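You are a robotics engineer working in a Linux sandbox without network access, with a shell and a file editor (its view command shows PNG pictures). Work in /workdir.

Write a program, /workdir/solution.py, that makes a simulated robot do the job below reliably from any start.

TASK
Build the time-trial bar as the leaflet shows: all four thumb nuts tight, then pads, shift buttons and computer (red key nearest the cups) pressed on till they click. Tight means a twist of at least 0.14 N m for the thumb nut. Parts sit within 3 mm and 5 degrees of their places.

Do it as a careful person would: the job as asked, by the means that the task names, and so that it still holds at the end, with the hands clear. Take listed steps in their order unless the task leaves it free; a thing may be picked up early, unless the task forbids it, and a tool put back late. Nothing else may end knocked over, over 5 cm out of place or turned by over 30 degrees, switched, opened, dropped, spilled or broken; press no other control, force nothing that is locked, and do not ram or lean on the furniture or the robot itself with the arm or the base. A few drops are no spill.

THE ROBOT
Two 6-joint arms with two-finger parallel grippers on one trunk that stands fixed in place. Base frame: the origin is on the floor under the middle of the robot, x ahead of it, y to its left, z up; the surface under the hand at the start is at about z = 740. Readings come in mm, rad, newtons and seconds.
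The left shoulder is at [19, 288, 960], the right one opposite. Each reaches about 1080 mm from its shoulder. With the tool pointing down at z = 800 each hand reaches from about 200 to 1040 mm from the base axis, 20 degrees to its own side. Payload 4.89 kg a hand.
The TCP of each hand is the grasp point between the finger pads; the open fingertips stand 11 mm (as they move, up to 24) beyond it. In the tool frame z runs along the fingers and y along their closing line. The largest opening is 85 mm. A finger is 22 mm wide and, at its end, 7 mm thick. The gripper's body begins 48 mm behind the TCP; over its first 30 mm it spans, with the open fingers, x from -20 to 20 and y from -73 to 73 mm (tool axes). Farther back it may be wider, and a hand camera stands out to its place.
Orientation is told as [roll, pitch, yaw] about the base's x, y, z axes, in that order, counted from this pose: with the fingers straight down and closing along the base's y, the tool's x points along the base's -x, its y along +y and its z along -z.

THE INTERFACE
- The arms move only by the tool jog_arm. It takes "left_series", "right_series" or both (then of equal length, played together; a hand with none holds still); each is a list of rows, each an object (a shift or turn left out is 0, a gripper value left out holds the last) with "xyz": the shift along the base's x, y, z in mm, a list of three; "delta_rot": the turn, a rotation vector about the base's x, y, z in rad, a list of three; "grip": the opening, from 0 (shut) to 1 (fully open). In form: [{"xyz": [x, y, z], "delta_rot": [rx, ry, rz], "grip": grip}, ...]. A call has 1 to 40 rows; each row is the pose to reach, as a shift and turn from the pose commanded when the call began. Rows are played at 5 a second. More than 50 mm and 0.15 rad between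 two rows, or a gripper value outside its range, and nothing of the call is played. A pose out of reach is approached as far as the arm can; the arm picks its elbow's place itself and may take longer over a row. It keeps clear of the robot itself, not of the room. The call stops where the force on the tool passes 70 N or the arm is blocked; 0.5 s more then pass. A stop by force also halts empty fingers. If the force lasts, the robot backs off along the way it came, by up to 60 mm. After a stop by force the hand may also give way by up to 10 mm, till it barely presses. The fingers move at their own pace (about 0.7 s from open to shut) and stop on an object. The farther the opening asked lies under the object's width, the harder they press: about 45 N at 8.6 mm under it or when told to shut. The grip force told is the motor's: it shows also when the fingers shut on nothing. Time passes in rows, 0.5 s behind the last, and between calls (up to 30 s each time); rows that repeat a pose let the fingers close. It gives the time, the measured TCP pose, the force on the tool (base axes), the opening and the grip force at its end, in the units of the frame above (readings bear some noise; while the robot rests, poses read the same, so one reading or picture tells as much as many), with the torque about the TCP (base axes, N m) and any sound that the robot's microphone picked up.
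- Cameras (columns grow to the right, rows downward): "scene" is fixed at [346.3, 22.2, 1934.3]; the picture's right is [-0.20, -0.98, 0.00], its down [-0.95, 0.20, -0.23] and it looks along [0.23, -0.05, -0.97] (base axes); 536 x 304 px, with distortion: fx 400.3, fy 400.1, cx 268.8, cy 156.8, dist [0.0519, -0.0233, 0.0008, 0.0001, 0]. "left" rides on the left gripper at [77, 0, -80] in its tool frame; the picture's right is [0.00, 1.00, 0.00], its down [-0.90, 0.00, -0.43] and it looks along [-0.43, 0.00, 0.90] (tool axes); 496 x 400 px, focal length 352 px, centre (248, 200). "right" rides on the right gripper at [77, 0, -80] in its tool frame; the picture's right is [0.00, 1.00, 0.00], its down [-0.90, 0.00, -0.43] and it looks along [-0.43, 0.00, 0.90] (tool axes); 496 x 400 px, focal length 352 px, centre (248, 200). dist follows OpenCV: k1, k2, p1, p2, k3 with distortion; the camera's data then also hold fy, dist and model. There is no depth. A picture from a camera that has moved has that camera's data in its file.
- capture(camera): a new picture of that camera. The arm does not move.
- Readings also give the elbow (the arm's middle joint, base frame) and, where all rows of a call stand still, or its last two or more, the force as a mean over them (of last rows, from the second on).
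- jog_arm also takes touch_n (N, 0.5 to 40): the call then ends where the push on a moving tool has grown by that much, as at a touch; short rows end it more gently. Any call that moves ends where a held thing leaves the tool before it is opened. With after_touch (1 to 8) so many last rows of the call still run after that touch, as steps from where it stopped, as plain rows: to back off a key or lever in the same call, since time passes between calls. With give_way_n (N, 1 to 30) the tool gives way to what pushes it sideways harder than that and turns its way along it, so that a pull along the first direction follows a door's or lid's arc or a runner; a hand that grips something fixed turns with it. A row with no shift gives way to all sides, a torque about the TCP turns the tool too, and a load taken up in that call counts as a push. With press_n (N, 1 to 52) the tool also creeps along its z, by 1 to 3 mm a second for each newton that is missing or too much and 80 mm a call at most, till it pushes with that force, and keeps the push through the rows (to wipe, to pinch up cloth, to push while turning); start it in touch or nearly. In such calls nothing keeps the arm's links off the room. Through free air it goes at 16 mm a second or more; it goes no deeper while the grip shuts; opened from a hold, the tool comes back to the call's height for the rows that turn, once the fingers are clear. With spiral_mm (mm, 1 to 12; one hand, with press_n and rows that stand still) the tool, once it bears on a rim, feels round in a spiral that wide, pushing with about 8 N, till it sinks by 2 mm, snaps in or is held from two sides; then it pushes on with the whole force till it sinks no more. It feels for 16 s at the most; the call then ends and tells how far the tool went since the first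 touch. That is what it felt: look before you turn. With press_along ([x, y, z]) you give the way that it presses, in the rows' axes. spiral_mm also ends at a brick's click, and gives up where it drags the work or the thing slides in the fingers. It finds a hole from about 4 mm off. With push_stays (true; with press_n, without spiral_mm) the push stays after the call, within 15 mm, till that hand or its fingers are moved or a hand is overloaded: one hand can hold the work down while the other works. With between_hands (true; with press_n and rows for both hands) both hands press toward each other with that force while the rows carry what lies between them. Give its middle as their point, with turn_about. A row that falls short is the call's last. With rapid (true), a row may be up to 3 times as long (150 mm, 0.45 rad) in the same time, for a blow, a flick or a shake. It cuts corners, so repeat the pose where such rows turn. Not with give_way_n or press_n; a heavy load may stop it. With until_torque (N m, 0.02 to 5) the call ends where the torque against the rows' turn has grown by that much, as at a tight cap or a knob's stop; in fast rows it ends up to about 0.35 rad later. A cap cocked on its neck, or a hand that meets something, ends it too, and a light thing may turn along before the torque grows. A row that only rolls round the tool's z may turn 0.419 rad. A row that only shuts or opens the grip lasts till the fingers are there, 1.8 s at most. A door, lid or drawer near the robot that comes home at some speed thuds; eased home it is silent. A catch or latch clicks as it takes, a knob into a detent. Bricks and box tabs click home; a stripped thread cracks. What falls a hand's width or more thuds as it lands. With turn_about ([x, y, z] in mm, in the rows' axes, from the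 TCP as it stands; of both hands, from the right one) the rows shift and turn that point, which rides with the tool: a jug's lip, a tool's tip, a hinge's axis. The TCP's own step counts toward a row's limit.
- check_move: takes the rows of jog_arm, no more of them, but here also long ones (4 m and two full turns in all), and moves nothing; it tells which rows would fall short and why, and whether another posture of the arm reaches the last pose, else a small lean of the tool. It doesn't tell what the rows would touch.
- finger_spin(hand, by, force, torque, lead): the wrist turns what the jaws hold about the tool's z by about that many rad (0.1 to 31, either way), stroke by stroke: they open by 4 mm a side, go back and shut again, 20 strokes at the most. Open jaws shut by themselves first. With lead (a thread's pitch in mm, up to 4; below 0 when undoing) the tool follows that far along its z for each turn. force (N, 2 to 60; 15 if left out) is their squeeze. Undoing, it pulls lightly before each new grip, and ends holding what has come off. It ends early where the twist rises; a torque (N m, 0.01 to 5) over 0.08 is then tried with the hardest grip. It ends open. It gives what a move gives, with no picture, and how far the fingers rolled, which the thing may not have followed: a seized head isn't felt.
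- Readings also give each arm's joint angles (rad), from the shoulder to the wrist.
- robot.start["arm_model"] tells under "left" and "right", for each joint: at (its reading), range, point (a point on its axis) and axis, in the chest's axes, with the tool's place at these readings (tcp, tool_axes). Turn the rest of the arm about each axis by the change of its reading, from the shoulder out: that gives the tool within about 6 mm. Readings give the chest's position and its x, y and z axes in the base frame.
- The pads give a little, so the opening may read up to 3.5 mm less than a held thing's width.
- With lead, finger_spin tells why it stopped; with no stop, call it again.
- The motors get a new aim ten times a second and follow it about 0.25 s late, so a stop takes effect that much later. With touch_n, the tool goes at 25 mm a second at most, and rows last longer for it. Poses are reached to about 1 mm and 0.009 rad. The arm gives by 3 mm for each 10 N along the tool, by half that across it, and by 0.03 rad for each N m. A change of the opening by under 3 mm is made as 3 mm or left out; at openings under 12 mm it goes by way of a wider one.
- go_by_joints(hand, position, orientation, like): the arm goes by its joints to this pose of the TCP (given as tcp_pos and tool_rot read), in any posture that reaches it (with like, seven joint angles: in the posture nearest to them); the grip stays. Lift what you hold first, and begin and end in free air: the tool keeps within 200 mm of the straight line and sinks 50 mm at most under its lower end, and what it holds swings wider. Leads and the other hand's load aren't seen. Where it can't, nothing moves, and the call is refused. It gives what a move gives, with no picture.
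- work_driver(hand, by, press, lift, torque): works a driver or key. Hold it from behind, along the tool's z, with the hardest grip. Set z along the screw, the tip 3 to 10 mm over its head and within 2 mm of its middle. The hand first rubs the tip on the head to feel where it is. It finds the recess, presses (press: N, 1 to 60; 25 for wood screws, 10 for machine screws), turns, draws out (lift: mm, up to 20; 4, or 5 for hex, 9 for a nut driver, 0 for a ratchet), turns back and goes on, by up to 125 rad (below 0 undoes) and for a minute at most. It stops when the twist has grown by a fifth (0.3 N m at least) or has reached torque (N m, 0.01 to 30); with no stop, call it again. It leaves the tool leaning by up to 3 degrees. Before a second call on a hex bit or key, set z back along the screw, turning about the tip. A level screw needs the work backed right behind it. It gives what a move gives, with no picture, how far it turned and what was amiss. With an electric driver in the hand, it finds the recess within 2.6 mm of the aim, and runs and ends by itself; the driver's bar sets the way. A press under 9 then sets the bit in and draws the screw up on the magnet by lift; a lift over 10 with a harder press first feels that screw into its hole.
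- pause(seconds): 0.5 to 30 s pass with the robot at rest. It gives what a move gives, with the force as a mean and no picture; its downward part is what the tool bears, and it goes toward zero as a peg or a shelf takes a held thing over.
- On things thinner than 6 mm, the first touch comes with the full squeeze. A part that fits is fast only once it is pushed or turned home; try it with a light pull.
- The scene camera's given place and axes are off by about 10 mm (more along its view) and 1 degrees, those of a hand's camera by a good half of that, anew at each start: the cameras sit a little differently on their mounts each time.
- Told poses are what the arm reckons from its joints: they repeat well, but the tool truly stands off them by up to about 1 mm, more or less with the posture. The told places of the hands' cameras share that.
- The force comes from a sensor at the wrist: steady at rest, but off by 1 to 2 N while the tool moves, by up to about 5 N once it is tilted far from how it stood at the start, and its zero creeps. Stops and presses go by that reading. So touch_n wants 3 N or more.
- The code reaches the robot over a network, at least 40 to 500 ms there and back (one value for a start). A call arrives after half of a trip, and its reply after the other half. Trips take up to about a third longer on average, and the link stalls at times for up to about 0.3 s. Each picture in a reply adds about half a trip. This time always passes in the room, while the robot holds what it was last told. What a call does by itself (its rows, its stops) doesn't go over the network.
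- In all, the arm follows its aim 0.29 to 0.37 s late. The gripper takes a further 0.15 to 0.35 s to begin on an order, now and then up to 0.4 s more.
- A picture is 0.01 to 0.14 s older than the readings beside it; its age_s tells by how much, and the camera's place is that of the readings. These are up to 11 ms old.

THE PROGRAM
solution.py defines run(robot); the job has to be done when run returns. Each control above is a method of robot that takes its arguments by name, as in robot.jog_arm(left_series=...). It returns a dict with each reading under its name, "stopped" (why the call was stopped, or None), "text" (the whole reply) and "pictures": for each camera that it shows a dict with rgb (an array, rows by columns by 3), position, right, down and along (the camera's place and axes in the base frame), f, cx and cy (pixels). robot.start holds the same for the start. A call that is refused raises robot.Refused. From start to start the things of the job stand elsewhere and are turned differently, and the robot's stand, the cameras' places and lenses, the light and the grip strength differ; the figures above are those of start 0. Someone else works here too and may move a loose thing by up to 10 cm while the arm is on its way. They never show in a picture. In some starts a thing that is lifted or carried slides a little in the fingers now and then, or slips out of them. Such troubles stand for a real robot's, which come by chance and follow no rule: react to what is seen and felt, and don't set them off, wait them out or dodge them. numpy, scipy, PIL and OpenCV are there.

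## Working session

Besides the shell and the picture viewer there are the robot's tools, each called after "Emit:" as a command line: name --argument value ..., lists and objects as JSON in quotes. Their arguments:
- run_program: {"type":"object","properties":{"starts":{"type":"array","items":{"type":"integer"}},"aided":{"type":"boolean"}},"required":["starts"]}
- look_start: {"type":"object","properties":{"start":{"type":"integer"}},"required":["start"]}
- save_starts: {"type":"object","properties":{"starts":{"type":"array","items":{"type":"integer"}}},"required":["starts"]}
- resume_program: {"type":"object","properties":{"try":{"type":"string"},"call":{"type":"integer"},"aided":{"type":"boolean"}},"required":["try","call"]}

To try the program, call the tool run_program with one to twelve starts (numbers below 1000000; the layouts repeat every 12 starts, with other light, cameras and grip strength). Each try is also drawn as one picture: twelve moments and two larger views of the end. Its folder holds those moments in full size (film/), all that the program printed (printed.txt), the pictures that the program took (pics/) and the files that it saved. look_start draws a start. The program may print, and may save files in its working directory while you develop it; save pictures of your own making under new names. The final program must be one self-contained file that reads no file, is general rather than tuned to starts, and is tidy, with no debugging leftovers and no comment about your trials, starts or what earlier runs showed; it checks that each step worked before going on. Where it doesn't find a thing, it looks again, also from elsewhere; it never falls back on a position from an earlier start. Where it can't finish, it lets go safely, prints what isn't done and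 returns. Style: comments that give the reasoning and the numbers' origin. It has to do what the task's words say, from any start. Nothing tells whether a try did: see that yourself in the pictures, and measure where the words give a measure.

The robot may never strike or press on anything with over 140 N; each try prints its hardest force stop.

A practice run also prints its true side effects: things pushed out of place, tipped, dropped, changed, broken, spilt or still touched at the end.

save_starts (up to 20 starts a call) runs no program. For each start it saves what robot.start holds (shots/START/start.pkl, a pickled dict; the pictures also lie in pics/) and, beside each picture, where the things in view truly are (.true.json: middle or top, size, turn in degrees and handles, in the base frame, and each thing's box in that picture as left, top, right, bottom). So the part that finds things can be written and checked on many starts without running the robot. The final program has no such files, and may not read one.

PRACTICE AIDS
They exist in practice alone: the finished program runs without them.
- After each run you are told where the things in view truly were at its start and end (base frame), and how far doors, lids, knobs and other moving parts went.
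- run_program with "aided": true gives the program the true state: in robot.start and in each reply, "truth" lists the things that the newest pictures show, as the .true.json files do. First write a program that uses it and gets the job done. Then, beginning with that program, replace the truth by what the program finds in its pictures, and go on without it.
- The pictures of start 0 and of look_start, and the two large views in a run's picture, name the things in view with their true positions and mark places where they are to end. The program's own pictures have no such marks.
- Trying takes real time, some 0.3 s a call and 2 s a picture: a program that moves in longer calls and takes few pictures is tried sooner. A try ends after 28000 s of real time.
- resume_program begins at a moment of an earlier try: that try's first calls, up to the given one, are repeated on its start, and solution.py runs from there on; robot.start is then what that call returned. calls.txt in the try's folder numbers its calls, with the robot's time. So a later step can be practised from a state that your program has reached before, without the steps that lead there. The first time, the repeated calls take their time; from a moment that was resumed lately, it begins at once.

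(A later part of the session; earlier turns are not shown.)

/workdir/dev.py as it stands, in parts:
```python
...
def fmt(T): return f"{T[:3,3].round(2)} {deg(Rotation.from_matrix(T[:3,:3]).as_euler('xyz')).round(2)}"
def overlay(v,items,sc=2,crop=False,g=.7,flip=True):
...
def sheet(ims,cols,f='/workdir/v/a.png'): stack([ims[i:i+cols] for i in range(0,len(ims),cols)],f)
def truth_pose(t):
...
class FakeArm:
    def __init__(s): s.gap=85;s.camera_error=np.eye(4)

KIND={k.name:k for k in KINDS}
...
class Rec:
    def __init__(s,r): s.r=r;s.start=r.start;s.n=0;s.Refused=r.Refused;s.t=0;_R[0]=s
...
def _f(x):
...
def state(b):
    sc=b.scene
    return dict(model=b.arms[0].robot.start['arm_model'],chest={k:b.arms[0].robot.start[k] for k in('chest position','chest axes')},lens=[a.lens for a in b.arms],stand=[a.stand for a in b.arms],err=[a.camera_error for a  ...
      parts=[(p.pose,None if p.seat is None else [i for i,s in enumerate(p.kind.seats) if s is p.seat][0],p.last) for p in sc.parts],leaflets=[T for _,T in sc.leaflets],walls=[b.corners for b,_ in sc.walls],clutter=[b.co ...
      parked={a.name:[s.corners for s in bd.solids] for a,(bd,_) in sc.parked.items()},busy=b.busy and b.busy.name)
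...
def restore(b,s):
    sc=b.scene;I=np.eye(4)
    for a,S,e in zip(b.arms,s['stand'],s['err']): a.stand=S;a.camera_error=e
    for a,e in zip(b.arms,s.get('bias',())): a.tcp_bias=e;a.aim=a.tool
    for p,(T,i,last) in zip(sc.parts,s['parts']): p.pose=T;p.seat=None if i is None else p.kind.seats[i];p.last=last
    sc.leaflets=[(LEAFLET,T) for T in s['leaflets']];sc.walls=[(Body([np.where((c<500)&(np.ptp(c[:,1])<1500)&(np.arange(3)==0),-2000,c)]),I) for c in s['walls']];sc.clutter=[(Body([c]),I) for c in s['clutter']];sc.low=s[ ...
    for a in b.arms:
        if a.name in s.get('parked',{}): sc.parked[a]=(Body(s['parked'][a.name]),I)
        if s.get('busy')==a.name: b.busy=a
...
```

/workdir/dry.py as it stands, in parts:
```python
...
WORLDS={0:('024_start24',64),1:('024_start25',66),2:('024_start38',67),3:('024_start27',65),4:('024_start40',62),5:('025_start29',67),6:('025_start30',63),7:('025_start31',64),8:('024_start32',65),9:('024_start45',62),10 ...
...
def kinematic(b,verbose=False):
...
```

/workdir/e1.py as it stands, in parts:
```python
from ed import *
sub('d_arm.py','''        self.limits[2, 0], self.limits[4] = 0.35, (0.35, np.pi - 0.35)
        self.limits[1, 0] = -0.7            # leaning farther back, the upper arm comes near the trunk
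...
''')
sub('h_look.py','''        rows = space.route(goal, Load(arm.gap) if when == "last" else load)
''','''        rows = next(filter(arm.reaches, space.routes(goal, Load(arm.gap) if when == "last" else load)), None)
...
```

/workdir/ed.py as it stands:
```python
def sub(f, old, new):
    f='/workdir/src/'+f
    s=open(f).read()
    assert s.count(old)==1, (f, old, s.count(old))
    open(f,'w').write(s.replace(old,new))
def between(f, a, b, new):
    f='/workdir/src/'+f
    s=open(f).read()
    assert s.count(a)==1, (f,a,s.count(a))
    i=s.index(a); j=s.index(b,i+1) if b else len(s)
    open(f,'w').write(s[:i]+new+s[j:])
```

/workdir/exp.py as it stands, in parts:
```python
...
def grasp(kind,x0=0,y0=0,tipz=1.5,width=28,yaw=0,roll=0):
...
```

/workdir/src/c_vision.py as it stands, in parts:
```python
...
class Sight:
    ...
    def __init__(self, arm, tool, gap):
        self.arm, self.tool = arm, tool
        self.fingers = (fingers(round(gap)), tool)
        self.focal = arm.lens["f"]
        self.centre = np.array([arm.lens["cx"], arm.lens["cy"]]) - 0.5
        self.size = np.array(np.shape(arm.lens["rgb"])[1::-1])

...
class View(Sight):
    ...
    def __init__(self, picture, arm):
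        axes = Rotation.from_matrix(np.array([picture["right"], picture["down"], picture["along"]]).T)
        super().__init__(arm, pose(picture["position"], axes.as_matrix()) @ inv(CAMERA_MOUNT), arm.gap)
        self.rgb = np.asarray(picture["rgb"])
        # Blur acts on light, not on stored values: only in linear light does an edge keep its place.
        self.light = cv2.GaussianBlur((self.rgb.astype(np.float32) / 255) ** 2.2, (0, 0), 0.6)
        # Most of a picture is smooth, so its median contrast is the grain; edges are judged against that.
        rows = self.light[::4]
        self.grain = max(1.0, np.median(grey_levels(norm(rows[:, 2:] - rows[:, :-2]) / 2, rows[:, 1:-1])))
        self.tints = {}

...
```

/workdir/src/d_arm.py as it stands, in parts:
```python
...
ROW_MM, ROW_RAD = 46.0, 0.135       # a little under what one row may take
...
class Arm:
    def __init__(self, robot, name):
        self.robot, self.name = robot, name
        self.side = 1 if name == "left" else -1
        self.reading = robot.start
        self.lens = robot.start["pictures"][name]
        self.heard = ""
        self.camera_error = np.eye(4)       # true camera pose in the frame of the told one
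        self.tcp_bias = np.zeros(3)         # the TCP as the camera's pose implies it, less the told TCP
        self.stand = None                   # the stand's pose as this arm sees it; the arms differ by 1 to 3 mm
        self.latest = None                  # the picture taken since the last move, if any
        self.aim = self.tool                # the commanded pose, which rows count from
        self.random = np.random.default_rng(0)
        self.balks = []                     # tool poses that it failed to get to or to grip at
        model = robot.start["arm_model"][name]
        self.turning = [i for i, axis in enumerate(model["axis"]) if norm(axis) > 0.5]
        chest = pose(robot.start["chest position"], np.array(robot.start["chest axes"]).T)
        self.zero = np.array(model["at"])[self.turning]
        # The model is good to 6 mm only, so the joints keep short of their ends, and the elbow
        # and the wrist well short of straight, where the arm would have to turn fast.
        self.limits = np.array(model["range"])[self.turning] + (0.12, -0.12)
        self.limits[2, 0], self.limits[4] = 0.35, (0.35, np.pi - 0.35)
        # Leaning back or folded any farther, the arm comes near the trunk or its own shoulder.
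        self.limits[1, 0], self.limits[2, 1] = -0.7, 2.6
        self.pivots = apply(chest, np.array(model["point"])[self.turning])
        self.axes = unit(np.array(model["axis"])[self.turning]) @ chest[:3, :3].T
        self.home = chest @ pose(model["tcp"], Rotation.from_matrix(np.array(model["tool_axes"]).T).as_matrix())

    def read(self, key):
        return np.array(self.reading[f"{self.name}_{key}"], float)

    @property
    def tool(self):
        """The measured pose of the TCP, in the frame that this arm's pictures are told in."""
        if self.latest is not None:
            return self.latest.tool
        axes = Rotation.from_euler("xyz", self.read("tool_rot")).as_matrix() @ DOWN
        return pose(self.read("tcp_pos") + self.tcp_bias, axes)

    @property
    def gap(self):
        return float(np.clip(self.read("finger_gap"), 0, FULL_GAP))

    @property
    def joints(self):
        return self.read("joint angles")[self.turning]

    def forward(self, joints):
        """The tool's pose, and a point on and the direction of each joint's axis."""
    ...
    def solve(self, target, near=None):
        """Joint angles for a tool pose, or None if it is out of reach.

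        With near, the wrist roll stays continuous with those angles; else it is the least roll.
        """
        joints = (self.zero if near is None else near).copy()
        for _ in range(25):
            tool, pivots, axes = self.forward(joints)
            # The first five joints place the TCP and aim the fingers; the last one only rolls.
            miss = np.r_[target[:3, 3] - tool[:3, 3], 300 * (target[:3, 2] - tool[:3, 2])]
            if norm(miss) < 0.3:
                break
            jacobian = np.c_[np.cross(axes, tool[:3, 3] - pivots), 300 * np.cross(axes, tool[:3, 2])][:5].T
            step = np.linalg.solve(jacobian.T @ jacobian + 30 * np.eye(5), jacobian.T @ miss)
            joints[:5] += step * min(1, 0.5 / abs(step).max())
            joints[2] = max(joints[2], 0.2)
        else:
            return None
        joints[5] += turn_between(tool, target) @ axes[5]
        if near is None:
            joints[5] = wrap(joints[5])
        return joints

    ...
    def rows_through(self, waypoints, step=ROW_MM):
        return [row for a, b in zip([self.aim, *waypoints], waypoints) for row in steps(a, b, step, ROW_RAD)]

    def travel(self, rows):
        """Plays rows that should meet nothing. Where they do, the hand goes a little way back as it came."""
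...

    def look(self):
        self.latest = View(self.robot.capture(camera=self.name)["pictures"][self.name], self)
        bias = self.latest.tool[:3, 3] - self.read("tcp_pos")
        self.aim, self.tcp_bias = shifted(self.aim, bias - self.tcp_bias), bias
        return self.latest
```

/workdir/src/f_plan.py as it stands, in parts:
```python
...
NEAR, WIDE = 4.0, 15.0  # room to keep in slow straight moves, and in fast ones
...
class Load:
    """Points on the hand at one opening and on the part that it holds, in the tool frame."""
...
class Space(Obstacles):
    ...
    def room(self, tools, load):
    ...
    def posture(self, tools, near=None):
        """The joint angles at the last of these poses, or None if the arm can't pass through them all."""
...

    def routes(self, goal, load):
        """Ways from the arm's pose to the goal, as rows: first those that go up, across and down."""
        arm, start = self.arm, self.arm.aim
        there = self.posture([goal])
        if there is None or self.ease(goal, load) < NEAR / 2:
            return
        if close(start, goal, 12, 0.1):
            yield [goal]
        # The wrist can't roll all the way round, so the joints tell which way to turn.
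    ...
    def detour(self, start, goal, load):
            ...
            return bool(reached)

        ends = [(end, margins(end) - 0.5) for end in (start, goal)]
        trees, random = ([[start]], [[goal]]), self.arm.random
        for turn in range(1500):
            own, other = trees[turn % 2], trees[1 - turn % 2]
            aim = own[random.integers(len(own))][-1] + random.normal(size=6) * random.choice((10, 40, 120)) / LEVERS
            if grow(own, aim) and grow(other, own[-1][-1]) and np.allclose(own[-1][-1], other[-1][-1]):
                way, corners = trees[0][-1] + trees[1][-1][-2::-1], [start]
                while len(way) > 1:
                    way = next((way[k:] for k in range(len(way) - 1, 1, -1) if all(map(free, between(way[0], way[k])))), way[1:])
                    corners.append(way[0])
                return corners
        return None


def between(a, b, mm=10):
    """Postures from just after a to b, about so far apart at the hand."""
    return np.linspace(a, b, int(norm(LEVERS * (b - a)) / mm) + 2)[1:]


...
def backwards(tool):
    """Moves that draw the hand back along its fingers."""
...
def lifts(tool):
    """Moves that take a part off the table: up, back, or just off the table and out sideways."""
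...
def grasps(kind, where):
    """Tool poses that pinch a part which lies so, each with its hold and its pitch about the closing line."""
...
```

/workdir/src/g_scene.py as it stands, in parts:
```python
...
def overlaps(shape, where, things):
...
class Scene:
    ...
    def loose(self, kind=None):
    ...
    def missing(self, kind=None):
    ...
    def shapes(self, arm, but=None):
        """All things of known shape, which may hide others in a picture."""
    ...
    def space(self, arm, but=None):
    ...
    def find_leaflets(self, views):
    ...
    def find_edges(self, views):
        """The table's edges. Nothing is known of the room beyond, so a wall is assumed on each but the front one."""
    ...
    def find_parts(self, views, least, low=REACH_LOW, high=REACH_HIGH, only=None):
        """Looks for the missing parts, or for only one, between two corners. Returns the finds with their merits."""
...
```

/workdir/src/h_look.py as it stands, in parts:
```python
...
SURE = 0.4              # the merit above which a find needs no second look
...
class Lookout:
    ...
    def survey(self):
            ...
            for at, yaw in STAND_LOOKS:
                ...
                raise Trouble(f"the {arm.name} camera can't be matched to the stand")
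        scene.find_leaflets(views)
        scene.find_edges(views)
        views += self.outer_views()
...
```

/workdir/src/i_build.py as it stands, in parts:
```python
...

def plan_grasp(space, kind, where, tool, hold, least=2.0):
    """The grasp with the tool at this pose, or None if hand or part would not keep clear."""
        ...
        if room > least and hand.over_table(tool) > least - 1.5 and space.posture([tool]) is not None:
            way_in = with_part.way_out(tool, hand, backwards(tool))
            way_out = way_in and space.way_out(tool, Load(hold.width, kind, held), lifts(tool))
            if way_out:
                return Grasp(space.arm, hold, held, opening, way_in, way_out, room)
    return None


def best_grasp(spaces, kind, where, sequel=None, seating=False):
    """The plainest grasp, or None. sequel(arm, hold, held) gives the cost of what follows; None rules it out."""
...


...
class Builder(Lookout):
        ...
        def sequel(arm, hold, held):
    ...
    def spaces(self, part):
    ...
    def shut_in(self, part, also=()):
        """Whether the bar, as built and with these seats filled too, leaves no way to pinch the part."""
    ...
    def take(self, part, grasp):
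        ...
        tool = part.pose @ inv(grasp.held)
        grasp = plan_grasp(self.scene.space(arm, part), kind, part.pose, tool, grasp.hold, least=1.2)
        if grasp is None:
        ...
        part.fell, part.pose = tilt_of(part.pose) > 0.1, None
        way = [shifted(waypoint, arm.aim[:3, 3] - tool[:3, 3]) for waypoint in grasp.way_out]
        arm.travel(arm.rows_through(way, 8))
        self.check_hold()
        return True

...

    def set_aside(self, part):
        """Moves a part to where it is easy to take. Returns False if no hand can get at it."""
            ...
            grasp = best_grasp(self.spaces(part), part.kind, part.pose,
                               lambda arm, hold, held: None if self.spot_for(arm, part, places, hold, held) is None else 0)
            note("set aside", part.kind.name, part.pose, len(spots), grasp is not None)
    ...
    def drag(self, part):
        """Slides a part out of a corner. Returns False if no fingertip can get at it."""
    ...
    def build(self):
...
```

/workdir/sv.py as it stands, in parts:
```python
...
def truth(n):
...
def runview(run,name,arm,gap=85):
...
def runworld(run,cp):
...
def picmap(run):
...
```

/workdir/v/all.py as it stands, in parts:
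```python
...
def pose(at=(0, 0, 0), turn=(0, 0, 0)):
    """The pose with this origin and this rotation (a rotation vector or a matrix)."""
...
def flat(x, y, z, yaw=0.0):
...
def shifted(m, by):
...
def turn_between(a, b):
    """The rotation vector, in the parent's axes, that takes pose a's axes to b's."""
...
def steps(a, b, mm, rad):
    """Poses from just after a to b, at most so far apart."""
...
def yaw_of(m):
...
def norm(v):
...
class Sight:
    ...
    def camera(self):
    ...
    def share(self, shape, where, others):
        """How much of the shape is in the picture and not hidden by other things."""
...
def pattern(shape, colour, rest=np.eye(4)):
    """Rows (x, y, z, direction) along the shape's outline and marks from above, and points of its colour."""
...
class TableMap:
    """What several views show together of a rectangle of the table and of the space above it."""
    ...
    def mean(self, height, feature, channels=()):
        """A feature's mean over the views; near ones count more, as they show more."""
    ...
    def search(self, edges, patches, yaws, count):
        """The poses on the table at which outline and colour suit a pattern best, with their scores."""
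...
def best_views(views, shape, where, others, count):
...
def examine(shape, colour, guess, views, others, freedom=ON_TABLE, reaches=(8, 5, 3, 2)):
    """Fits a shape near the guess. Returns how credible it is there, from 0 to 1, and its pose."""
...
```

```bash
cd /workdir; timeout -s INT 40 python -c "
from dry import *
b=kinematic(runworld(*WORLDS[3]),True);b.build()
" 2>&1 | grep -v '\^\^' | tail -40 | cut -c1-160
```

```text
    STEP red riser [ 0. 55. 80.]
Traceback (most recent call last):
  File "<string>", line 3, in <module>
    b=kinematic(runworld(*WORLDS[3]),True);b.build()
  File "/workdir/src/i_build.py", line 537, in build
    self.fill(kind, seat)
  File "/workdir/src/i_build.py", line 523, in fill
    if self.mount(kind, seat):
  File "/workdir/src/i_build.py", line 506, in mount
    if any(self.shut_in(other, [(kind, seat)]) and self.work_free(other) for other in scene.loose() if other is not part):
  File "/workdir/src/i_build.py", line 506, in <genexpr>
    if any(self.shut_in(other, [(kind, seat)]) and self.work_free(other) for other in scene.loose() if other is not part):
  File "/workdir/src/i_build.py", line 345, in work_free
    if self.set_aside(part) or self.shut_in(part) and self.drag(part):
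  File "/workdir/src/i_build.py", line 316, in set_aside
    grasp = best_grasp(self.spaces(part), part.kind, part.pose,
  File "/workdir/src/i_build.py", line 56, in best_grasp
    grasp = plan_grasp(space, kind, where, tool, hold)
  File "/workdir/src/i_build.py", line 40, in plan_grasp
    way_out = way_in and space.way_out(tool, Load(hold.width, kind, held), lifts(tool))
  File "/workdir/src/f_plan.py", line 126, in way_out
    if (all(self.clear(a, b, load, need) for a, b in zip(path, path[1:])) and self.room(path[-1:], load) > NEAR
  File "/workdir/src/f_plan.py", line 77, in room
    return self.distance(points, WIDE + 1, np.tile(load.slack, len(tools)))
  File "/workdir/src/f_plan.py", line 48, in distance
    least, reach, columns = up_to, up_to + slack.max(), points.T.copy()
KeyboardInterrupt
```

```bash
cd /workdir; cat > t53.py <<'EOF'
from dry import *
b=kinematic(runworld(*WORLDS[3]),True);sc=b.scene;S=b.arms[0].stand
for p in sc.loose():
    t=time.time();s=b.shut_in(p,[(KINDS[0],KINDS[0].seats[0])])
    if s or time.time()-t>1: print(p.kind.name,fmt(p.pose),(p.pose[:2,3]-S[:2,3]).round(),s,round(time.time()-t,1),flush=True)
EOF
timeout 200 python t53.py; grep -E "STEP|set aside|take|drag|TROUB" runs/020_start27/log.txt | head -24 | cut -c1-150; grep -E "STEP|set aside|take|drag|TROUB" runs/024_start27/log.txt | head -12 | cut -c1-150
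```

```text
extension [532.47  85.18 740.52] [ 0.11  0.03 -5.4 ] [-67. 170.] True 32.4
[67 136s] STEP red riser [ 0. 55. 80.]
[65 137s] STEP red riser [ 0. 55. 80.]
[66 141s] set aside extension [532.47  85.18 740.52] [ 0.11  0.03 -5.4 ] 15 False
[66 141s] drag extension [532.47  85.18 740.52] [ 0.11  0.03 -5.4 ] None
[66 141s] set aside shift button [657.64  15.46 739.52] [ -0.     0.01 -14.27] 3 True
[69 178s]   take shift button left hold[0, 0, 15] tilt 11.99 room 4.97 1
[80 204s] set aside extension [532.47  85.18 740.52] [ 0.11  0.03 -5.4 ] 15 False
[80 204s] drag extension [532.47  85.18 740.52] [ 0.11  0.03 -5.4 ] None
[80 204s] set aside cup [358.66 100.8  740.56] [  0.01  -0.01 163.75] 10 True
[83 239s]   take cup left hold[0.0, -39.0, 15.0] tilt 14.48 room 6.23 1
[94 262s] set aside extension [532.47  85.18 740.52] [ 0.11  0.03 -5.4 ] 14 False
[94 262s] drag extension [532.47  85.18 740.52] [ 0.11  0.03 -5.4 ] None
[94 262s] set aside cup [363.17 100.11 740.  ] [   0.      0.   -179.83] 10 True
```

```bash
cd /workdir; cat > t54.py <<'EOF'
from dry import *
b=runworld(*WORLDS[3]);sc=b.scene;S=b.arms[0].stand
pm=picmap('024_start27');ims=[]
p=min(sc.loose(KIND['extension']),key=lambda p:norm(p.pose[:2,3]-(532,85)))
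V=[runview('024_start27',n,b.arms[0 if 'left' in n else 1]) for c,n in pm.items() if c<66]
V=sorted(V,key=lambda v:-v.share(p.kind.shape,p.pose,[])/norm(v.camera[:3,3]-p.middle))[:6]
sheet([overlay(v,[(p.kind.shape,p.pose)],sc=1.1) for v in V],3)
print([ (t['name'],t['centre'],t['yaw']) for t in truth(3) if 'extension' in t['name']])
for q in sc.loose(): print(q.kind.name,(q.pose[:2,3]-S[:2,3]).round(),deg(yaw_of(q.pose)).round())
print([(T[:2,3]-S[:2,3]).round() for _,T in sc.leaflets])
EOF
python t54.py
```

```text
[('bar extension', [596.0, 79.0, 782.0], -95.0), ('bar extension', [675.0, -283.0, 782.0], -132.0)]
red riser [-205. -450.] 160.0
red riser [285. 395.] 144.0
silver riser [ 158. -478.] 101.0
silver riser [ -6. 517.] 123.0
bridge [97. -8.] 1.0
extension [  28. -156.] -42.0
extension [-67. 170.] -5.0
cup [-146. -180.] 91.0
cup [-241.  185.] 164.0
thumb nut [-84. 404.] 0.0
thumb nut [-97.  -8.] 4.0
thumb nut [181. 223.] 1.0
thumb nut [-149. -293.] 3.0
pad [ -56. -400.] 22.0
pad [-28. 301.] 58.0
shift button [-202.   15.] 0.0
shift button [ 58. 100.] -14.0
computer [ 194. -364.] 48.0
[array([ 237., -681.]), array([239.,  -1.])]
```

View /workdir/v/a.png

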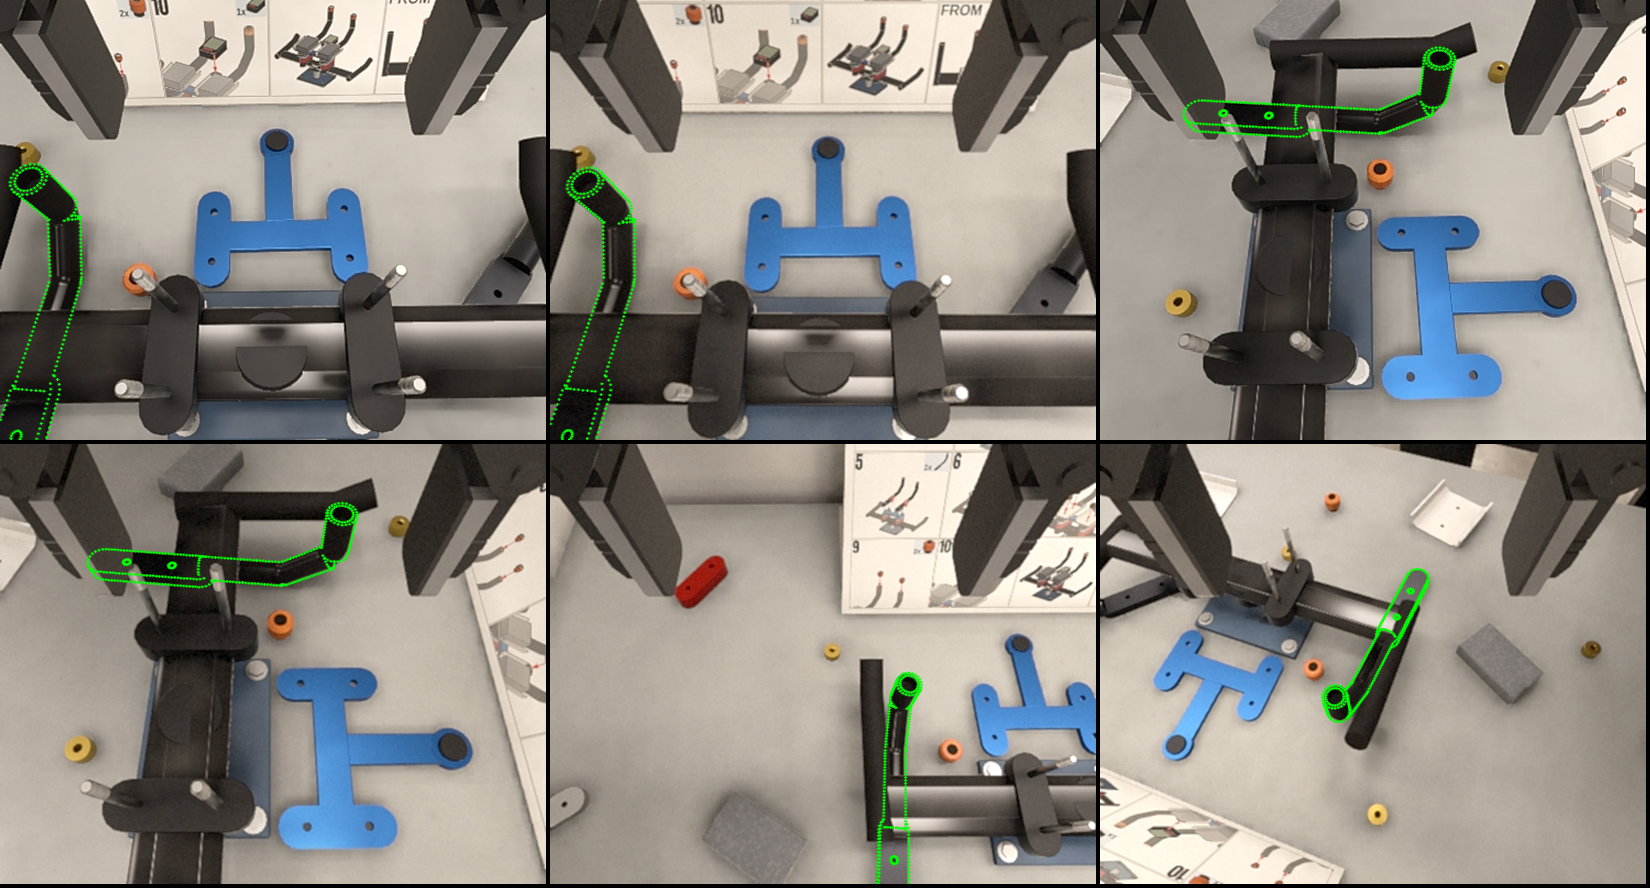

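```bash
cd /workdir; cat > e2.py <<'EOF'
from ed import *
sub('f_plan.py','''    def routes(self, goal''','''    def wind_out(self, tool, load):
        """Waypoints that work a part out from under the bar by shifts and turns, from a random tree; or None."""
        need, random = min(NEAR + 1, self.room([tool], load) - 0.5), np.random.default_rng(0)

        def free_rows(a, b):
            return list(itertools.takewhile(lambda row: self.room([row], load) >= need, steps(a, b, 7, 0.03)))

        def free(a, b):
            return len(free_rows(a, b)) == len(steps(a, b, 7, 0.03))

        tree = [[shifted(tool, (0, 0, 5))]]
        for _ in range(500):
            way = tree[random.integers(len(tree) // 2, len(tree))]
            x, y, z, yaw = random.normal(size=4) * (60, 60, 10, 0.6) * random.integers(2, size=4)
            rows = free_rows(way[-1], pose(way[-1][:3, 3] + (x, y, abs(z)), (flat(0, 0, 0, yaw) @ way[-1])[:3, :3]))
            if len(rows) > 1 and self.posture(rows[-1:], self.arm.solve(tool)) is not None:
                tree.append(way + rows[-1:])
                up = self.way_out(rows[-1], load, [[(0, 0, 30)]])
                if up:
                    return straightened(tree[-1], free) + up
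        return None

    def routes(self, goal''')
between('f_plan.py','''                way, corners = trees[0]''','''        return None


def between''','''                return straightened(trees[0][-1] + trees[1][-1][-2::-1], lambda a, b: all(map(free, between(a, b))))
''')
sub('f_plan.py','''def between(a, b, mm=10):''','''def straightened(way, free):
    """The way without the corners that can be cut."""
    corners = way[:1]
    while len(way) > 1:
        way = next((way[k:] for k in range(len(way) - 1, 1, -1) if free(way[0], way[k])), way[1:])
        corners.append(way[0])
    return corners


def between(a, b, mm=10):''')
sub('i_build.py','def plan_grasp(space, kind, where, tool, hold, least=2.0):','def plan_grasp(space, kind, where, tool, hold, winding, least=2.0):')
sub('i_build.py','''            way_in = with_part.way_out(tool, hand, backwards(tool))
            way_out = way_in and space.way_out(tool, Load(hold.width, kind, held), lifts(tool))
''','''            way_in, load = with_part.way_out(tool, hand, backwards(tool)), Load(hold.width, kind, held)
            way_out = way_in and (space.way_out(tool, load, lifts(tool)) or winding and space.wind_out(tool, load))
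''')
sub('i_build.py','def best_grasp(spaces, kind, where, sequel=None, seating=False):','def best_grasp(spaces, kind, where, sequel=None, seating=False, winding=False):')
sub('i_build.py','''        grasp = plan_grasp(space, kind, where, tool, hold)
        if grasp and not sequel:
            return grasp
        further = sequel(space.arm, hold, grasp.held) if grasp else None
        if further is not None:
''','''        grasp = plan_grasp(space, kind, where, tool, hold, winding)
        further = None if grasp is None else sequel(space.arm, hold, grasp.held) if sequel else 0
        if further is not None:
            if winding or not sequel:
                return grasp
''')
sub('i_build.py','grasp.hold, least=1.2)','grasp.hold, winding=True, least=1.2)')
sub('i_build.py','''        way = [shifted(waypoint, arm.aim[:3, 3] - tool[:3, 3]) for waypoint in grasp.way_out]
        arm.travel(arm.rows_through(way, 8))
''','''        # Corners are held for a moment, or the lagging arm would cut them.
        way = [shifted(corner, arm.aim[:3, 3] - tool[:3, 3]) for corner in grasp.way_out for _ in range(3)]
        arm.travel(arm.rows_through(way[:-2], 8))
''')
sub('i_build.py','def set_aside(self, part):','def set_aside(self, part, winding=False):')
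sub('i_build.py','''places, hold, held) is None else 0)''','''places, hold, held) is None else 0, winding=winding)''')
sub('i_build.py','self.shut_in(part) and self.drag(part):','self.shut_in(part) and (self.set_aside(part, winding=True) or self.drag(part)):')
sub('d_arm.py','for row in steps(a, b, step, ROW_RAD)]','\n                for row in steps(a, b, step, min(step / 200, ROW_RAD))]')
sub('d_arm.py','waypoints) \n','waypoints)\n')
EOF
python e2.py; cat > t55.py <<'EOF'
from dry import *
b=kinematic(runworld(*WORLDS[3]),True);sc=b.scene;S=b.arms[0].stand
p=min(sc.loose(KIND['extension']),key=lambda p:norm(p.pose[:2,3]-(532,85)))
sp=b.spaces(p)[0]
for tool,hold,pitch in grasps(p.kind,p.pose):
    t=time.time();g=plan_grasp(sp,p.kind,p.pose,tool,hold,True)
    if time.time()-t>.1: print(dev._f(hold),fmt(tool),round(time.time()-t,1),g and (round(g.room,1),[((w-tool)[:3,3].round().tolist(),round(deg(turn_between(tool,w)[2]))) for w in g.way_out]),flush=True)
EOF
timeout 300 python t55.py | cut -c1-330
```

```text
hold[38.0, 0.0, 6.0] [559.89  82.53 765.68] [179.83  48.   174.47] 3.7 None
hold[38.0, 0.0, 6.0] [559.89  82.53 765.68] [-179.83  -48.     -5.53] 3.5 None
hold[5.0, 0.0, 6.0] [537.45  84.65 766.89] [179.89   0.   174.6 ] 2.9 None
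hold[5.0, 0.0, 6.0] [535.59  84.83 767.16] [179.89  12.   174.57] 2.9 None
hold[5.0, 0.0, 6.0] [533.52  85.02 767.81] [179.88  24.   174.55] 3.1 None
hold[5.0, 0.0, 6.0] [531.05  85.26 767.31] [179.86  36.   174.51] 3.2 None
hold[5.0, 0.0, 6.0] [527.04  85.64 765.68] [179.83  48.   174.47] 3.3 None
hold[5.0, 0.0, 6.0] [537.45  84.65 766.89] [-179.89    0.     -5.4 ] 3.0 None
hold[5.0, 0.0, 6.0] [535.59  84.83 767.16] [-179.89  -12.     -5.43] 2.9 None
hold[5.0, 0.0, 6.0] [533.52  85.02 767.81] [-179.88  -24.     -5.45] 3.1 None
hold[5.0, 0.0, 6.0] [531.05  85.26 767.31] [-179.86  -36.     -5.49] 3.1 None
hold[5.0, 0.0, 6.0] [527.04  85.64 765.68] [-179.83  -48.     -5.53] 4.1 None
hold[-30.0, 0.0, 6.0] [502.6   87.95 766.91] [179.89   0.   174.6 ] 3.6 None
hold[-30.0, 0.0, 6.0] [504.46  87.77 767.16] [179.89 -12.   174.62] 3.0 None
hold[-30.0, 0.0, 6.0] [500.75  88.12 767.16] [179.89  12.   174.57] 3.2 None
hold[-30.0, 0.0, 6.0] [506.54  87.58 767.81] [179.88 -24.   174.64] 2.9 None
hold[-30.0, 0.0, 6.0] [498.67  88.32 767.81] [179.88  24.   174.55] 3.6 None
hold[-30.0, 0.0, 6.0] [496.21  88.55 767.31] [179.86  36.   174.51] 3.5 None
hold[-30.0, 0.0, 6.0] [492.2   88.94 765.68] [179.83  48.   174.47] 3.8 None
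hold[-30.0, 0.0, 6.0] [502.6   87.95 766.91] [-179.89    0.     -5.4 ] 2.9 None
hold[-30.0, 0.0, 6.0] [500.75  88.12 767.16] [-179.89  -12.     -5.43] 3.2 None
hold[-30.0, 0.0, 6.0] [504.46  87.77 767.16] [-179.89   12.     -5.38] 3.9 None
hold[-30.0, 0.0, 6.0] [498.67  88.32 767.81] [-179.88  -24.     -5.45] 3.2 None
hold[-30.0, 0.0, 6.0] [496.21  88.55 767.31] [-179.86  -36.     -5.49] 3.5 None
hold[-30.0, 0.0, 6.0] [492.2   88.94 765.68] [-179.83  -48.     -5.53] 3.5 None
hold[-30.0, 0.0, 6.0] [489.1   89.23 763.51] [-179.79  -58.     -5.58] 4.4 None
hold[172.0, 0.0, 70.0] [704.57  69.99 825.34] [ 179.92  -24.   -125.37] 1.7 (np.float64(3.0), [([0.0, 0.0, 5.0], 0), ([54.0, 2.0, 27.0], -10), ([64.0, -26.0, 27.0], -49), ([64.0, 14.0, 27.0], -68), ([64.0, 14.0, 57.0], -68)])
hold[172.0, 0.0, 70.0] [705.36  71.1  825.95] [ 179.9   -36.   -125.35] 0.7 (np.float64(2.3), [([0.0, 0.0, 5.0], 0), ([108.0, 9.0, 34.0], 24), ([108.0, 64.0, 39.0], 68), ([108.0, 64.0, 69.0], 68)])
hold[172.0, 0.0, 70.0] [704.57  69.99 825.34] [-179.92   24.     54.63] 1.8 (np.float64(3.3), [([0.0, 0.0, 5.0], 0), ([22.0, -15.0, 29.0], -1), ([76.0, 39.0, 29.0], 37), ([76.0, 39.0, 29.0], 65), ([76.0, 39.0, 59.0], 65)])
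hold[172.0, 0.0, 70.0] [705.36  71.1  825.95] [-179.9    36.     54.65] 0.7 (np.float64(2.4), [([0.0, 0.0, 5.0], 0), ([108.0, 9.0, 34.0], 24), ([108.0, 64.0, 39.0], 68), ([108.0, 64.0, 69.0], 68)])
hold[172.0, 0.0, 70.0] [703.73  68.84 824.63] [179.97   0.   -95.4 ] 0.5 (np.float64(7.5), [([0.0, 0.0, 5.0], 0), ([149.0, -11.0, 21.0], -8), ([124.0, 59.0, 21.0], -15), ([124.0, 59.0, 51.0], -15)])
hold[172.0, 0.0, 70.0] [703.79  69.41 824.83] [179.97 -12.   -95.4 ] 0.5 (np.float64(7.5), [([0.0, 0.0, 5.0], 0), ([142.0, -11.0, 21.0], -7), ([120.0, 53.0, 21.0], -14), ([120.0, 53.0, 51.0], -14)])
hold[172.0, 0.0, 70.0] [703.68  68.26 824.83] [179.97  12.   -95.41] 0.8 (np.float64(3.6), [([0.0, 0.0, 5.0], 0), ([7.0, -38.0, 30.0], -24), ([23.0, -172.0, 30.0], -24), ([23.0, -172.0, 30.0], -112), ([23.0, -172.0, 60.0], -112)])
hold[172.0, 0.0, 70.0] [703.87  70.26 825.34] [179.97 -24.   -95.39] 0.5 (np.float64(3.1), [([0.0, 0.0, 5.0], 0), ([47.0, -14.0, 22.0], -21), ([90.0, 127.0, 28.0], -52), ([90.0, 127.0, 58.0], -52)])
hold[172.0, 0.0, 70.0] [703.18  63.   825.14] [179.96  48.   -95.43] 0.7 (np.float64(3.2), [([0.0, 0.0, 5.0], 0), ([36.0, 2.0, 29.0], -12), ([110.0, 20.0, 29.0], -12), ([110.0, 43.0, 40.0], -12), ([110.0, 43.0, 70.0], -12)])
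hold[172.0, 0.0, 70.0] [702.95  60.55 823.9 ] [179.95  58.   -95.45] 1.3 (np.float64(4.1), [([0.0, 0.0, 5.0], 0), ([61.0, -10.0, 24.0], -19), ([78.0, 66.0, 32.0], -13), ([78.0, 66.0, 62.0], -13)])
hold[172.0, 0.0, 70.0] [703.73  68.84 824.63] [-179.97   -0.     84.6 ] 0.5 (np.float64(7.6), [([0.0, 0.0, 5.0], 0), ([149.0, -11.0, 21.0], -8), ([124.0, 59.0, 21.0], -15), ([124.0, 59.0, 51.0], -15)])
hold[172.0, 0.0, 70.0] [703.68  68.26 824.83] [-179.97  -12.     84.59] 1.4 (np.float64(3.6), [([0.0, 0.0, 5.0], 0), ([7.0, -38.0, 30.0], -24), ([98.0, -179.0, 30.0], -48), ([98.0, -179.0, 60.0], -48)])
hold[172.0, 0.0, 70.0] [703.79  69.41 824.83] [-179.97   12.     84.6 ] 0.6 (np.float64(7.5), [([0.0, 0.0, 5.0], 0), ([142.0, -11.0, 21.0], -7), ([120.0, 53.0, 21.0], -14), ([120.0, 53.0, 51.0], -14)])
hold[172.0, 0.0, 70.0] [703.87  70.26 825.34] [-179.97   24.     84.61] 0.5 (np.float64(3.1), [([0.0, 0.0, 5.0], 0), ([47.0, -14.0, 22.0], -21), ([126.0, -14.0, 27.0], -34), ([126.0, -14.0, 57.0], -34)])
hold[172.0, 0.0, 70.0] [703.18  63.   825.14] [-179.96  -48.     84.57] 0.6 (np.float64(3.2), [([0.0, 0.0, 5.0], 0), ([36.0, 2.0, 29.0], -12), ([110.0, 20.0, 29.0], -12), ([110.0, 43.0, 40.0], -12), ([110.0, 43.0, 70.0], -12)])
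hold[172.0, 0.0, 70.0] [702.95  60.55 823.9 ] [-179.95  -58.     84.55] 1.3 (np.float64(4.1), [([0.0, 0.0, 5.0], 0), ([86.0, -101.0, 28.0], -27), ([86.0, -24.0, 31.0], -76), ([86.0, -24.0, 61.0], -76)])
hold[172.0, 0.0, 70.0] [703.48  69.36 824.83] [-179.97  -12.    -65.41] 1.2 (np.float64(3.0), [([0.0, 0.0, 5.0], 0), ([75.0, -22.0, 30.0], -15), ([158.0, -122.0, 40.0], -9), ([158.0, -122.0, 70.0], -9)])
hold[172.0, 0.0, 70.0] [703.12  70.14 825.34] [-179.96  -24.    -65.42] 0.4 (np.float64(3.0), [([0.0, 0.0, 5.0], 0), ([39.0, -15.0, 23.0], -20), ([137.0, -15.0, 29.0], -36), ([137.0, -15.0, 59.0], -36)])
hold[172.0, 0.0, 70.0] [703.48  69.36 824.83] [179.97  12.   114.59] 0.6 (np.float64(3.0), [([0.0, 0.0, 5.0], 0), ([3.0, -38.0, 30.0], -4), ([88.0, -5.0, 30.0], 36), ([160.0, -10.0, 33.0], 36), ([160.0, -10.0, 63.0], 36)])
hold[172.0, 0.0, 70.0] [703.12  70.14 825.34] [179.96  24.   114.58] 0.4 (np.float64(2.6), [([0.0, 0.0, 5.0], 0), ([39.0, -15.0, 23.0], -20), ([137.0, -15.0, 29.0], -36), ([137.0, -15.0, 59.0], -36)])
```

```bash
cd /workdir; (timeout 400 python dry.py 3 4 5 > v/d0.txt 2>&1 &) ; cat > t56.py <<'EOF'
from dry import *
b=runworld(*WORLDS[11]);sc=b.scene;S=b.arms[0].stand
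print([p.kind.name for p in sc.missing()],fmt(S))
T={}
for t in truth(11):
    k,P=truth_pose(t)
    if k in('bridge','thumb nut'): print(k,fmt(P));T[k]=P
pm=picmap('025_start35')
V=[runview('025_start35',n,b.arms[0 if 'left' in n else 1]) for c,n in pm.items() if c<=64]
k=KIND['bridge'];known=sc.shapes(b.arms[0])
print(examine(k.shape,k.colour,T['bridge'],V,known)[0],overlaps(k.shape,T['bridge'],known))
table=TableMap(V,known,T['bridge'][:2,3]-200,T['bridge'][:2,3]+200)
for s,g in table.search(*pattern(k.shape,k.colour),np.arange(0,6.28,.046),5): print(s,fmt(g),examine(k.shape,k.colour,g,V,known)[0])
V=best_views(V,k.shape,T['bridge'],known,6)
sheet([overlay(v,[(k.shape,T['bridge'])]+sc.leaflets,sc=1.1) for v in V],3)
EOF
python t56.py; sleep 100; cat v/d0.txt | cut -c1-600
```

```text
['bridge', 'thumb nut'] [597.99 -36.99 739.86] [-0.01  0.05  0.04]
bridge [725.42  44.85 740.  ] [  0.   0. 114.]
thumb nut [541.  71. 740.] [ 0.  0. 37.]
thumb nut [492. 171. 740.] [  0.   0. 132.]
thumb nut [532.  -6. 740.] [  0.   0. -83.]
thumb nut [ 580. -259.  740.] [  0.   0. -29.]
0.4568847930612131 False
0.5990822315216064 [725.42  44.85 740.  ] [  0.     0.   115.97] 0.44289997799137987
0.25563234090805054 [647.92  79.85 740.  ] [  0.     0.   -67.45] 0.38399621577734366
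0.15284696221351624 [750.42 124.85 740.  ] [  0.     0.   -67.45] 0.22514544016296226
0.14661812782287598 [687.92  87.35 740.  ] [  0.     0.   -91.17] 0.15506508913006306
0.14376430213451385 [702.92  94.85 740.  ] [   0.      0.   -104.35] 0.15838114142694518
== 3 missing 0 park [ 300.  280. 1200.] [1035.  515.]
```

View /workdir/v/a.png

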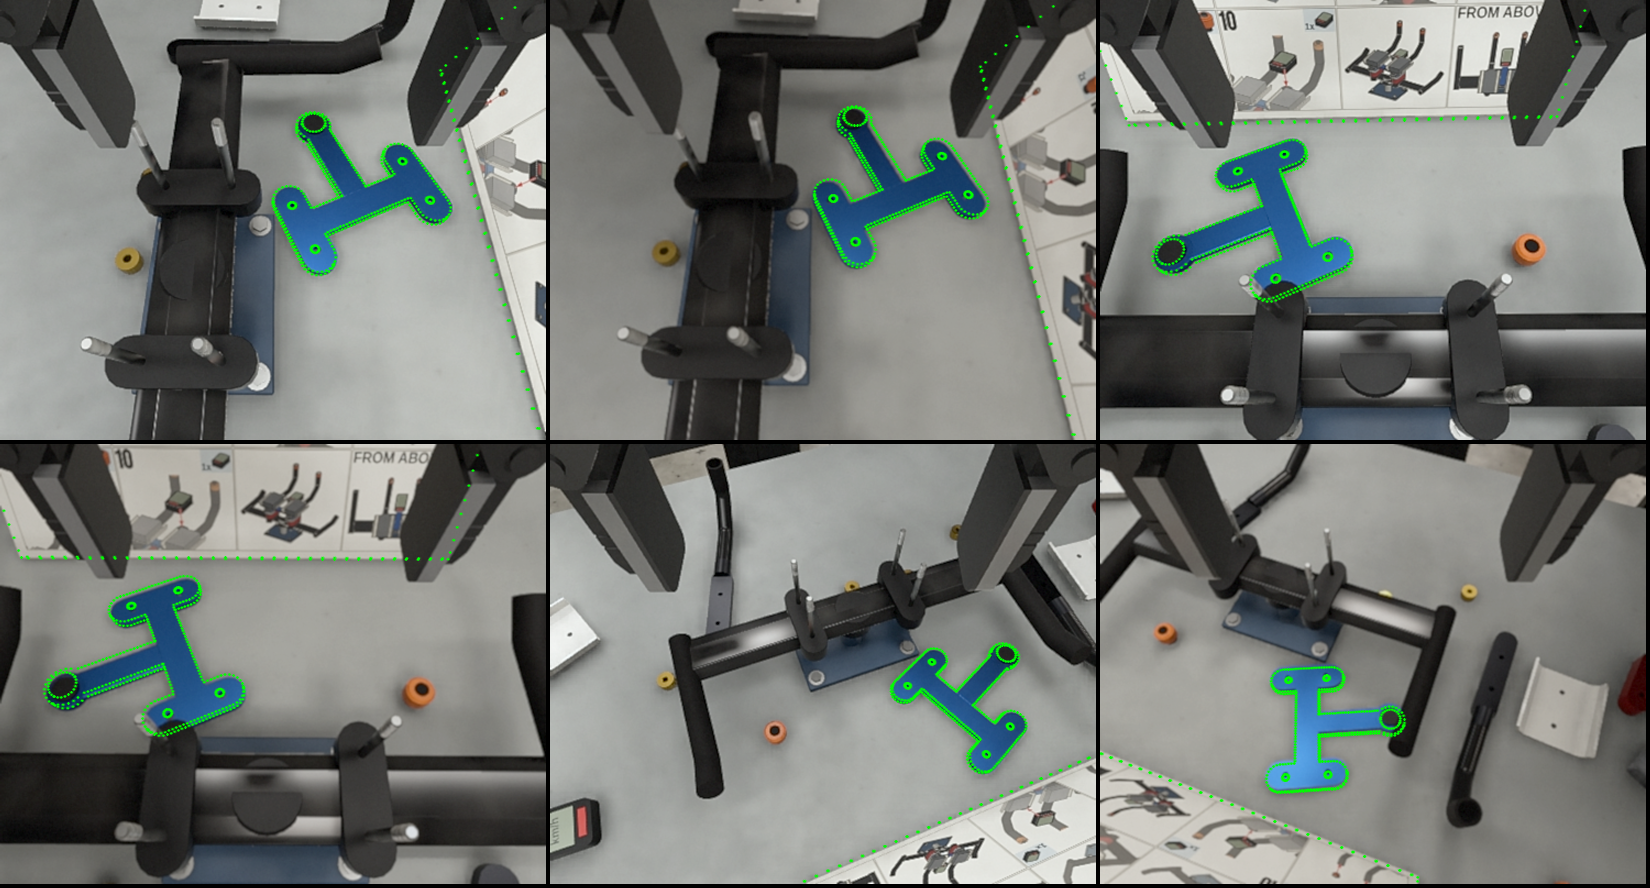

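```bash
cd /workdir; cat v/d0.txt | cut -c1-700; cat >> t56.py <<'EOF'
V=[runview('025_start35',n,b.arms[0 if 'left' in n else 1]) for c,n in pm.items() if c<=64]
print(fmt(inv(b.arms[0].stand)@b.arms[1].stand))
for nm,P in (('bridge',T['bridge']),('thumb nut',flat(532,-6,740)),('thumb nut',flat(541,71,740))):
  k=KIND[nm];kn=[x for x in known if norm(x[1][:3,3]-P[:3,3])>10]
  for arms in (b.arms[:1],b.arms[1:],b.arms):
    bel,w=examine(k.shape,k.colour,P,[v for v in V if v.arm in arms],kn);print(nm,len(arms),round(bel,2),fmt(w))
EOF
python t56.py | tail -10
```

```text
== 3 missing 0 park [ 300.  280. 1200.] [1035.  515.]
14 6 {'rows': 240, 'detours': 0, 'none': 0} [extension left [172.0, 0.0, 70.0] t0 r7.5]>..
[3.64 1.07 0.32] [ 0.05 -0.2  -0.06]
bridge 1 0.95 [723.02  43.23 739.69] [  0.09   0.21 114.35]
bridge 1 0.98 [726.87  44.52 739.97] [ -0.18   0.23 114.29]
bridge 2 0.46 [725.56  44.3  739.27] [  0.04   0.09 114.25]
thumb nut 1 0.97 [529.91  -7.87 739.94] [ 0.   -0.   -3.41]
thumb nut 1 0.99 [533.59  -6.7  740.09] [-0.01  0.    2.25]
thumb nut 2 0.52 [532.06  -7.07 739.76] [ 0.   -0.01  7.69]
thumb nut 1 0.94 [538.2   68.91 740.17] [ 0.   -0.01  0.85]
thumb nut 1 0.99 [542.09  70.3  739.99] [-0.01  0.   -0.2 ]
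thumb nut 2 0.76 [538.17  68.89 740.15] [ 0.   -0.   -7.21]
```

```bash
cd /workdir; cat v/d0.txt | cut -c1-700; pkill -f dry.py; cat > e3.py <<'EOF'
from ed import *
sub('c_vision.py','''        self.arm, self.tool = arm, tool
        self.fingers = (fingers(round(gap)), tool)
''','''        self.arm, self.gap = arm, gap
        self.told = shifted(tool, -arm.offset)
''')
sub('c_vision.py','''    @property
    def camera(self):''','''    @property
    def tool(self):
        return shifted(self.told, self.arm.offset)

    @property
    def fingers(self):
        return fingers(round(self.gap)), self.tool

    @property
    def camera(self):''')
sub('c_vision.py','''        super().__init__(arm, pose(picture["position"], axes.as_matrix()) @ inv(CAMERA_MOUNT), arm.gap)''','''        super().__init__(arm, pose(picture["position"] + arm.offset, axes.as_matrix()) @ inv(CAMERA_MOUNT), arm.gap)''')
sub('d_arm.py','''        self.tcp_bias = np.zeros(3) ''','''        self.offset = np.zeros(3)           # brings the places that this arm tells into line with the other's
        self.tcp_bias = np.zeros(3) ''')
sub('d_arm.py','''as this arm sees it; the arms differ by 1 to 3 mm''','''as this arm sees it''')
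sub('d_arm.py','''    def look(self):''','''    def realign(self, by):
        self.offset, self.tcp_bias = self.offset + by, self.tcp_bias + by
        self.aim, self.stand = shifted(self.aim, by), shifted(self.stand, by)

    def look(self):''')
sub('h_look.py','''        scene.find_leaflets(views)
        scene.find_edges(views)''','''        # The arms tell the same place up to 4 mm apart, which would blur what they see together.
        middle = np.mean([arm.stand for arm in self.arms], axis=0)
        for arm in self.arms:
            arm.realign((middle - arm.stand)[:3, 3] * [1, 1, 0])
        scene.find_leaflets(views)
        scene.find_edges(views)''')
s=open('dev.py').read()
s=s.replace("bias=[a.tcp_bias for a in b.arms],","bias=[a.tcp_bias for a in b.arms],offset=[a.offset for a in b.arms],")
s=s.replace("    for a,e in zip(b.arms,s.get('bias',()))","    for a,e in zip(b.arms,s.get('offset',())): a.offset=e\n    for a,e in zip(b.arms,s.get('bias',()))")
s=s.replace("s.camera_error=np.eye(4)","s.camera_error=np.eye(4);s.offset=np.zeros(3)")
open('dev.py','w').write(s)
EOF
python e3.py; cat > t57.py <<'EOF'
# survey finds on recorded pictures, with and without realignment
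from dry import *
dev.note=lambda *a:None
for n in map(int,sys.argv[1:]):
  for al in (0,1):
    run,cp=WORLDS[n];b=runworld(run,cp);sc=b.scene
    d=(b.arms[1].stand-b.arms[0].stand)[:3,3]*[1,1,0]
    if al: b.arms[0].realign(d/2);b.arms[1].realign(-d/2)
    pm=picmap(run);V=[runview(run,m,b.arms[0 if 'left' in m else 1]) for c,m in sorted(pm.items())[:28]]
    for p in sc.parts: p.pose=None
    f=sc.find_parts(V,SURE);g=sc.find_parts(V,.15) if sc.missing() else {}
    print(n,d[:2].round(1),al,len(f),'mean',np.mean(list(f.values())).round(2),[(p.kind.name,round(float(m),2)) for p,m in g.items()],[p.kind.name for p in sc.missing()],flush=True)
EOF
(python t57.py 11 0 1 2 3 4 > v/d0.txt 2>&1 &); timeout -s INT 100 python -c "
from dry import *
b=kinematic(runworld(*WORLDS[3]),True);b.build()
" 2>&1 | grep -v '\^\^' | tail -60 | cut -c1-160
```

```text
== 3 missing 0 park [ 300.  280. 1200.] [1035.  515.]
14 6 {'rows': 240, 'detours': 0, 'none': 0} [extension left [172.0, 0.0, 70.0] t0 r7.5]>...[silver riser left [0.0, 0.0, 5.0] t36 r7.6]>..>.[extension right [172.0, 0.0, 70.0] t0 r7.6]>............   t 138 {'rows': 2170, 'detours': 4, 'none': 0}
== 4 missing 0 park [ 300.  450. 1200.] [1135.   612.5]
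14 6 {'rows': 247, 'detours': 0, 'none': 0}     drag pad [ 771.62 -106.54  739.04] [-0.1  -0.13 78.54] right [ 771.6  -106.56  786.53] [-180.    0. -110.] [ 21.65 -12.5   -0.  ]
      dragged [0. 0. 7.] [ 0.  0. -0.] [0. 0. 0.] None
..
    STEP red riser [ 0. 55. 80.]
    set aside extension [532.47  85.18 740.52] [ 0.11  0.03 -5.4 ] 15 False
Traceback (most recent call last):
  File "<string>", line 3, in <module>
    b=kinematic(runworld(*WORLDS[3]),True);b.build()
  File "/workdir/src/i_build.py", line 538, in build
    self.fill(kind, seat)
  File "/workdir/src/i_build.py", line 524, in fill
    if self.mount(kind, seat):
  File "/workdir/src/i_build.py", line 507, in mount
    if any(self.shut_in(other, [(kind, seat)]) and self.work_free(other) for other in scene.loose() if other is not part):
  File "/workdir/src/i_build.py", line 507, in <genexpr>
    if any(self.shut_in(other, [(kind, seat)]) and self.work_free(other) for other in scene.loose() if other is not part):
  File "/workdir/src/i_build.py", line 346, in work_free
    if self.set_aside(part) or self.shut_in(part) and (self.set_aside(part, winding=True) or self.drag(part)):
  File "/workdir/src/i_build.py", line 136, in shut_in
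    return best_grasp([self.scene.space_with(arm, filled) for arm in self.arms_for(part.middle)], part.kind, part.pose) is None
  File "/workdir/src/i_build.py", line 56, in best_grasp
    grasp = plan_grasp(space, kind, where, tool, hold, winding)
  File "/workdir/src/i_build.py", line 39, in plan_grasp
    way_in, load = with_part.way_out(tool, hand, backwards(tool)), Load(hold.width, kind, held)
  File "/workdir/src/f_plan.py", line 126, in way_out
    if (all(self.clear(a, b, load, need) for a, b in zip(path, path[1:])) and self.room(path[-1:], load) > NEAR
  File "/workdir/src/f_plan.py", line 126, in <genexpr>
    if (all(self.clear(a, b, load, need) for a, b in zip(path, path[1:])) and self.room(path[-1:], load) > NEAR
  File "/workdir/src/f_plan.py", line 100, in clear
    return all(self.distance(apply(tool, load.points), need + 1, load.slack) >= need for tool in way)
  File "/workdir/src/f_plan.py", line 100, in <genexpr>
    return all(self.distance(apply(tool, load.points), need + 1, load.slack) >= need for tool in way)
  File "/workdir/src/f_plan.py", line 53, in distance
    least = min(least, (body.distance(apply(inv(where), points[near]), reach) - slack[near]).min())
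  File "/workdir/src/a_geom.py", line 201, in distance
    near = within(columns, s.low - up_to, s.high + up_to)
  File "/workdir/src/a_geom.py", line 105, in within
    return np.flatnonzero((x > low[0]) & (x < high[0]) & (y > low[1]) & (y < high[1]) & (z > low[2]) & (z < high[2]))
KeyboardInterrupt
```

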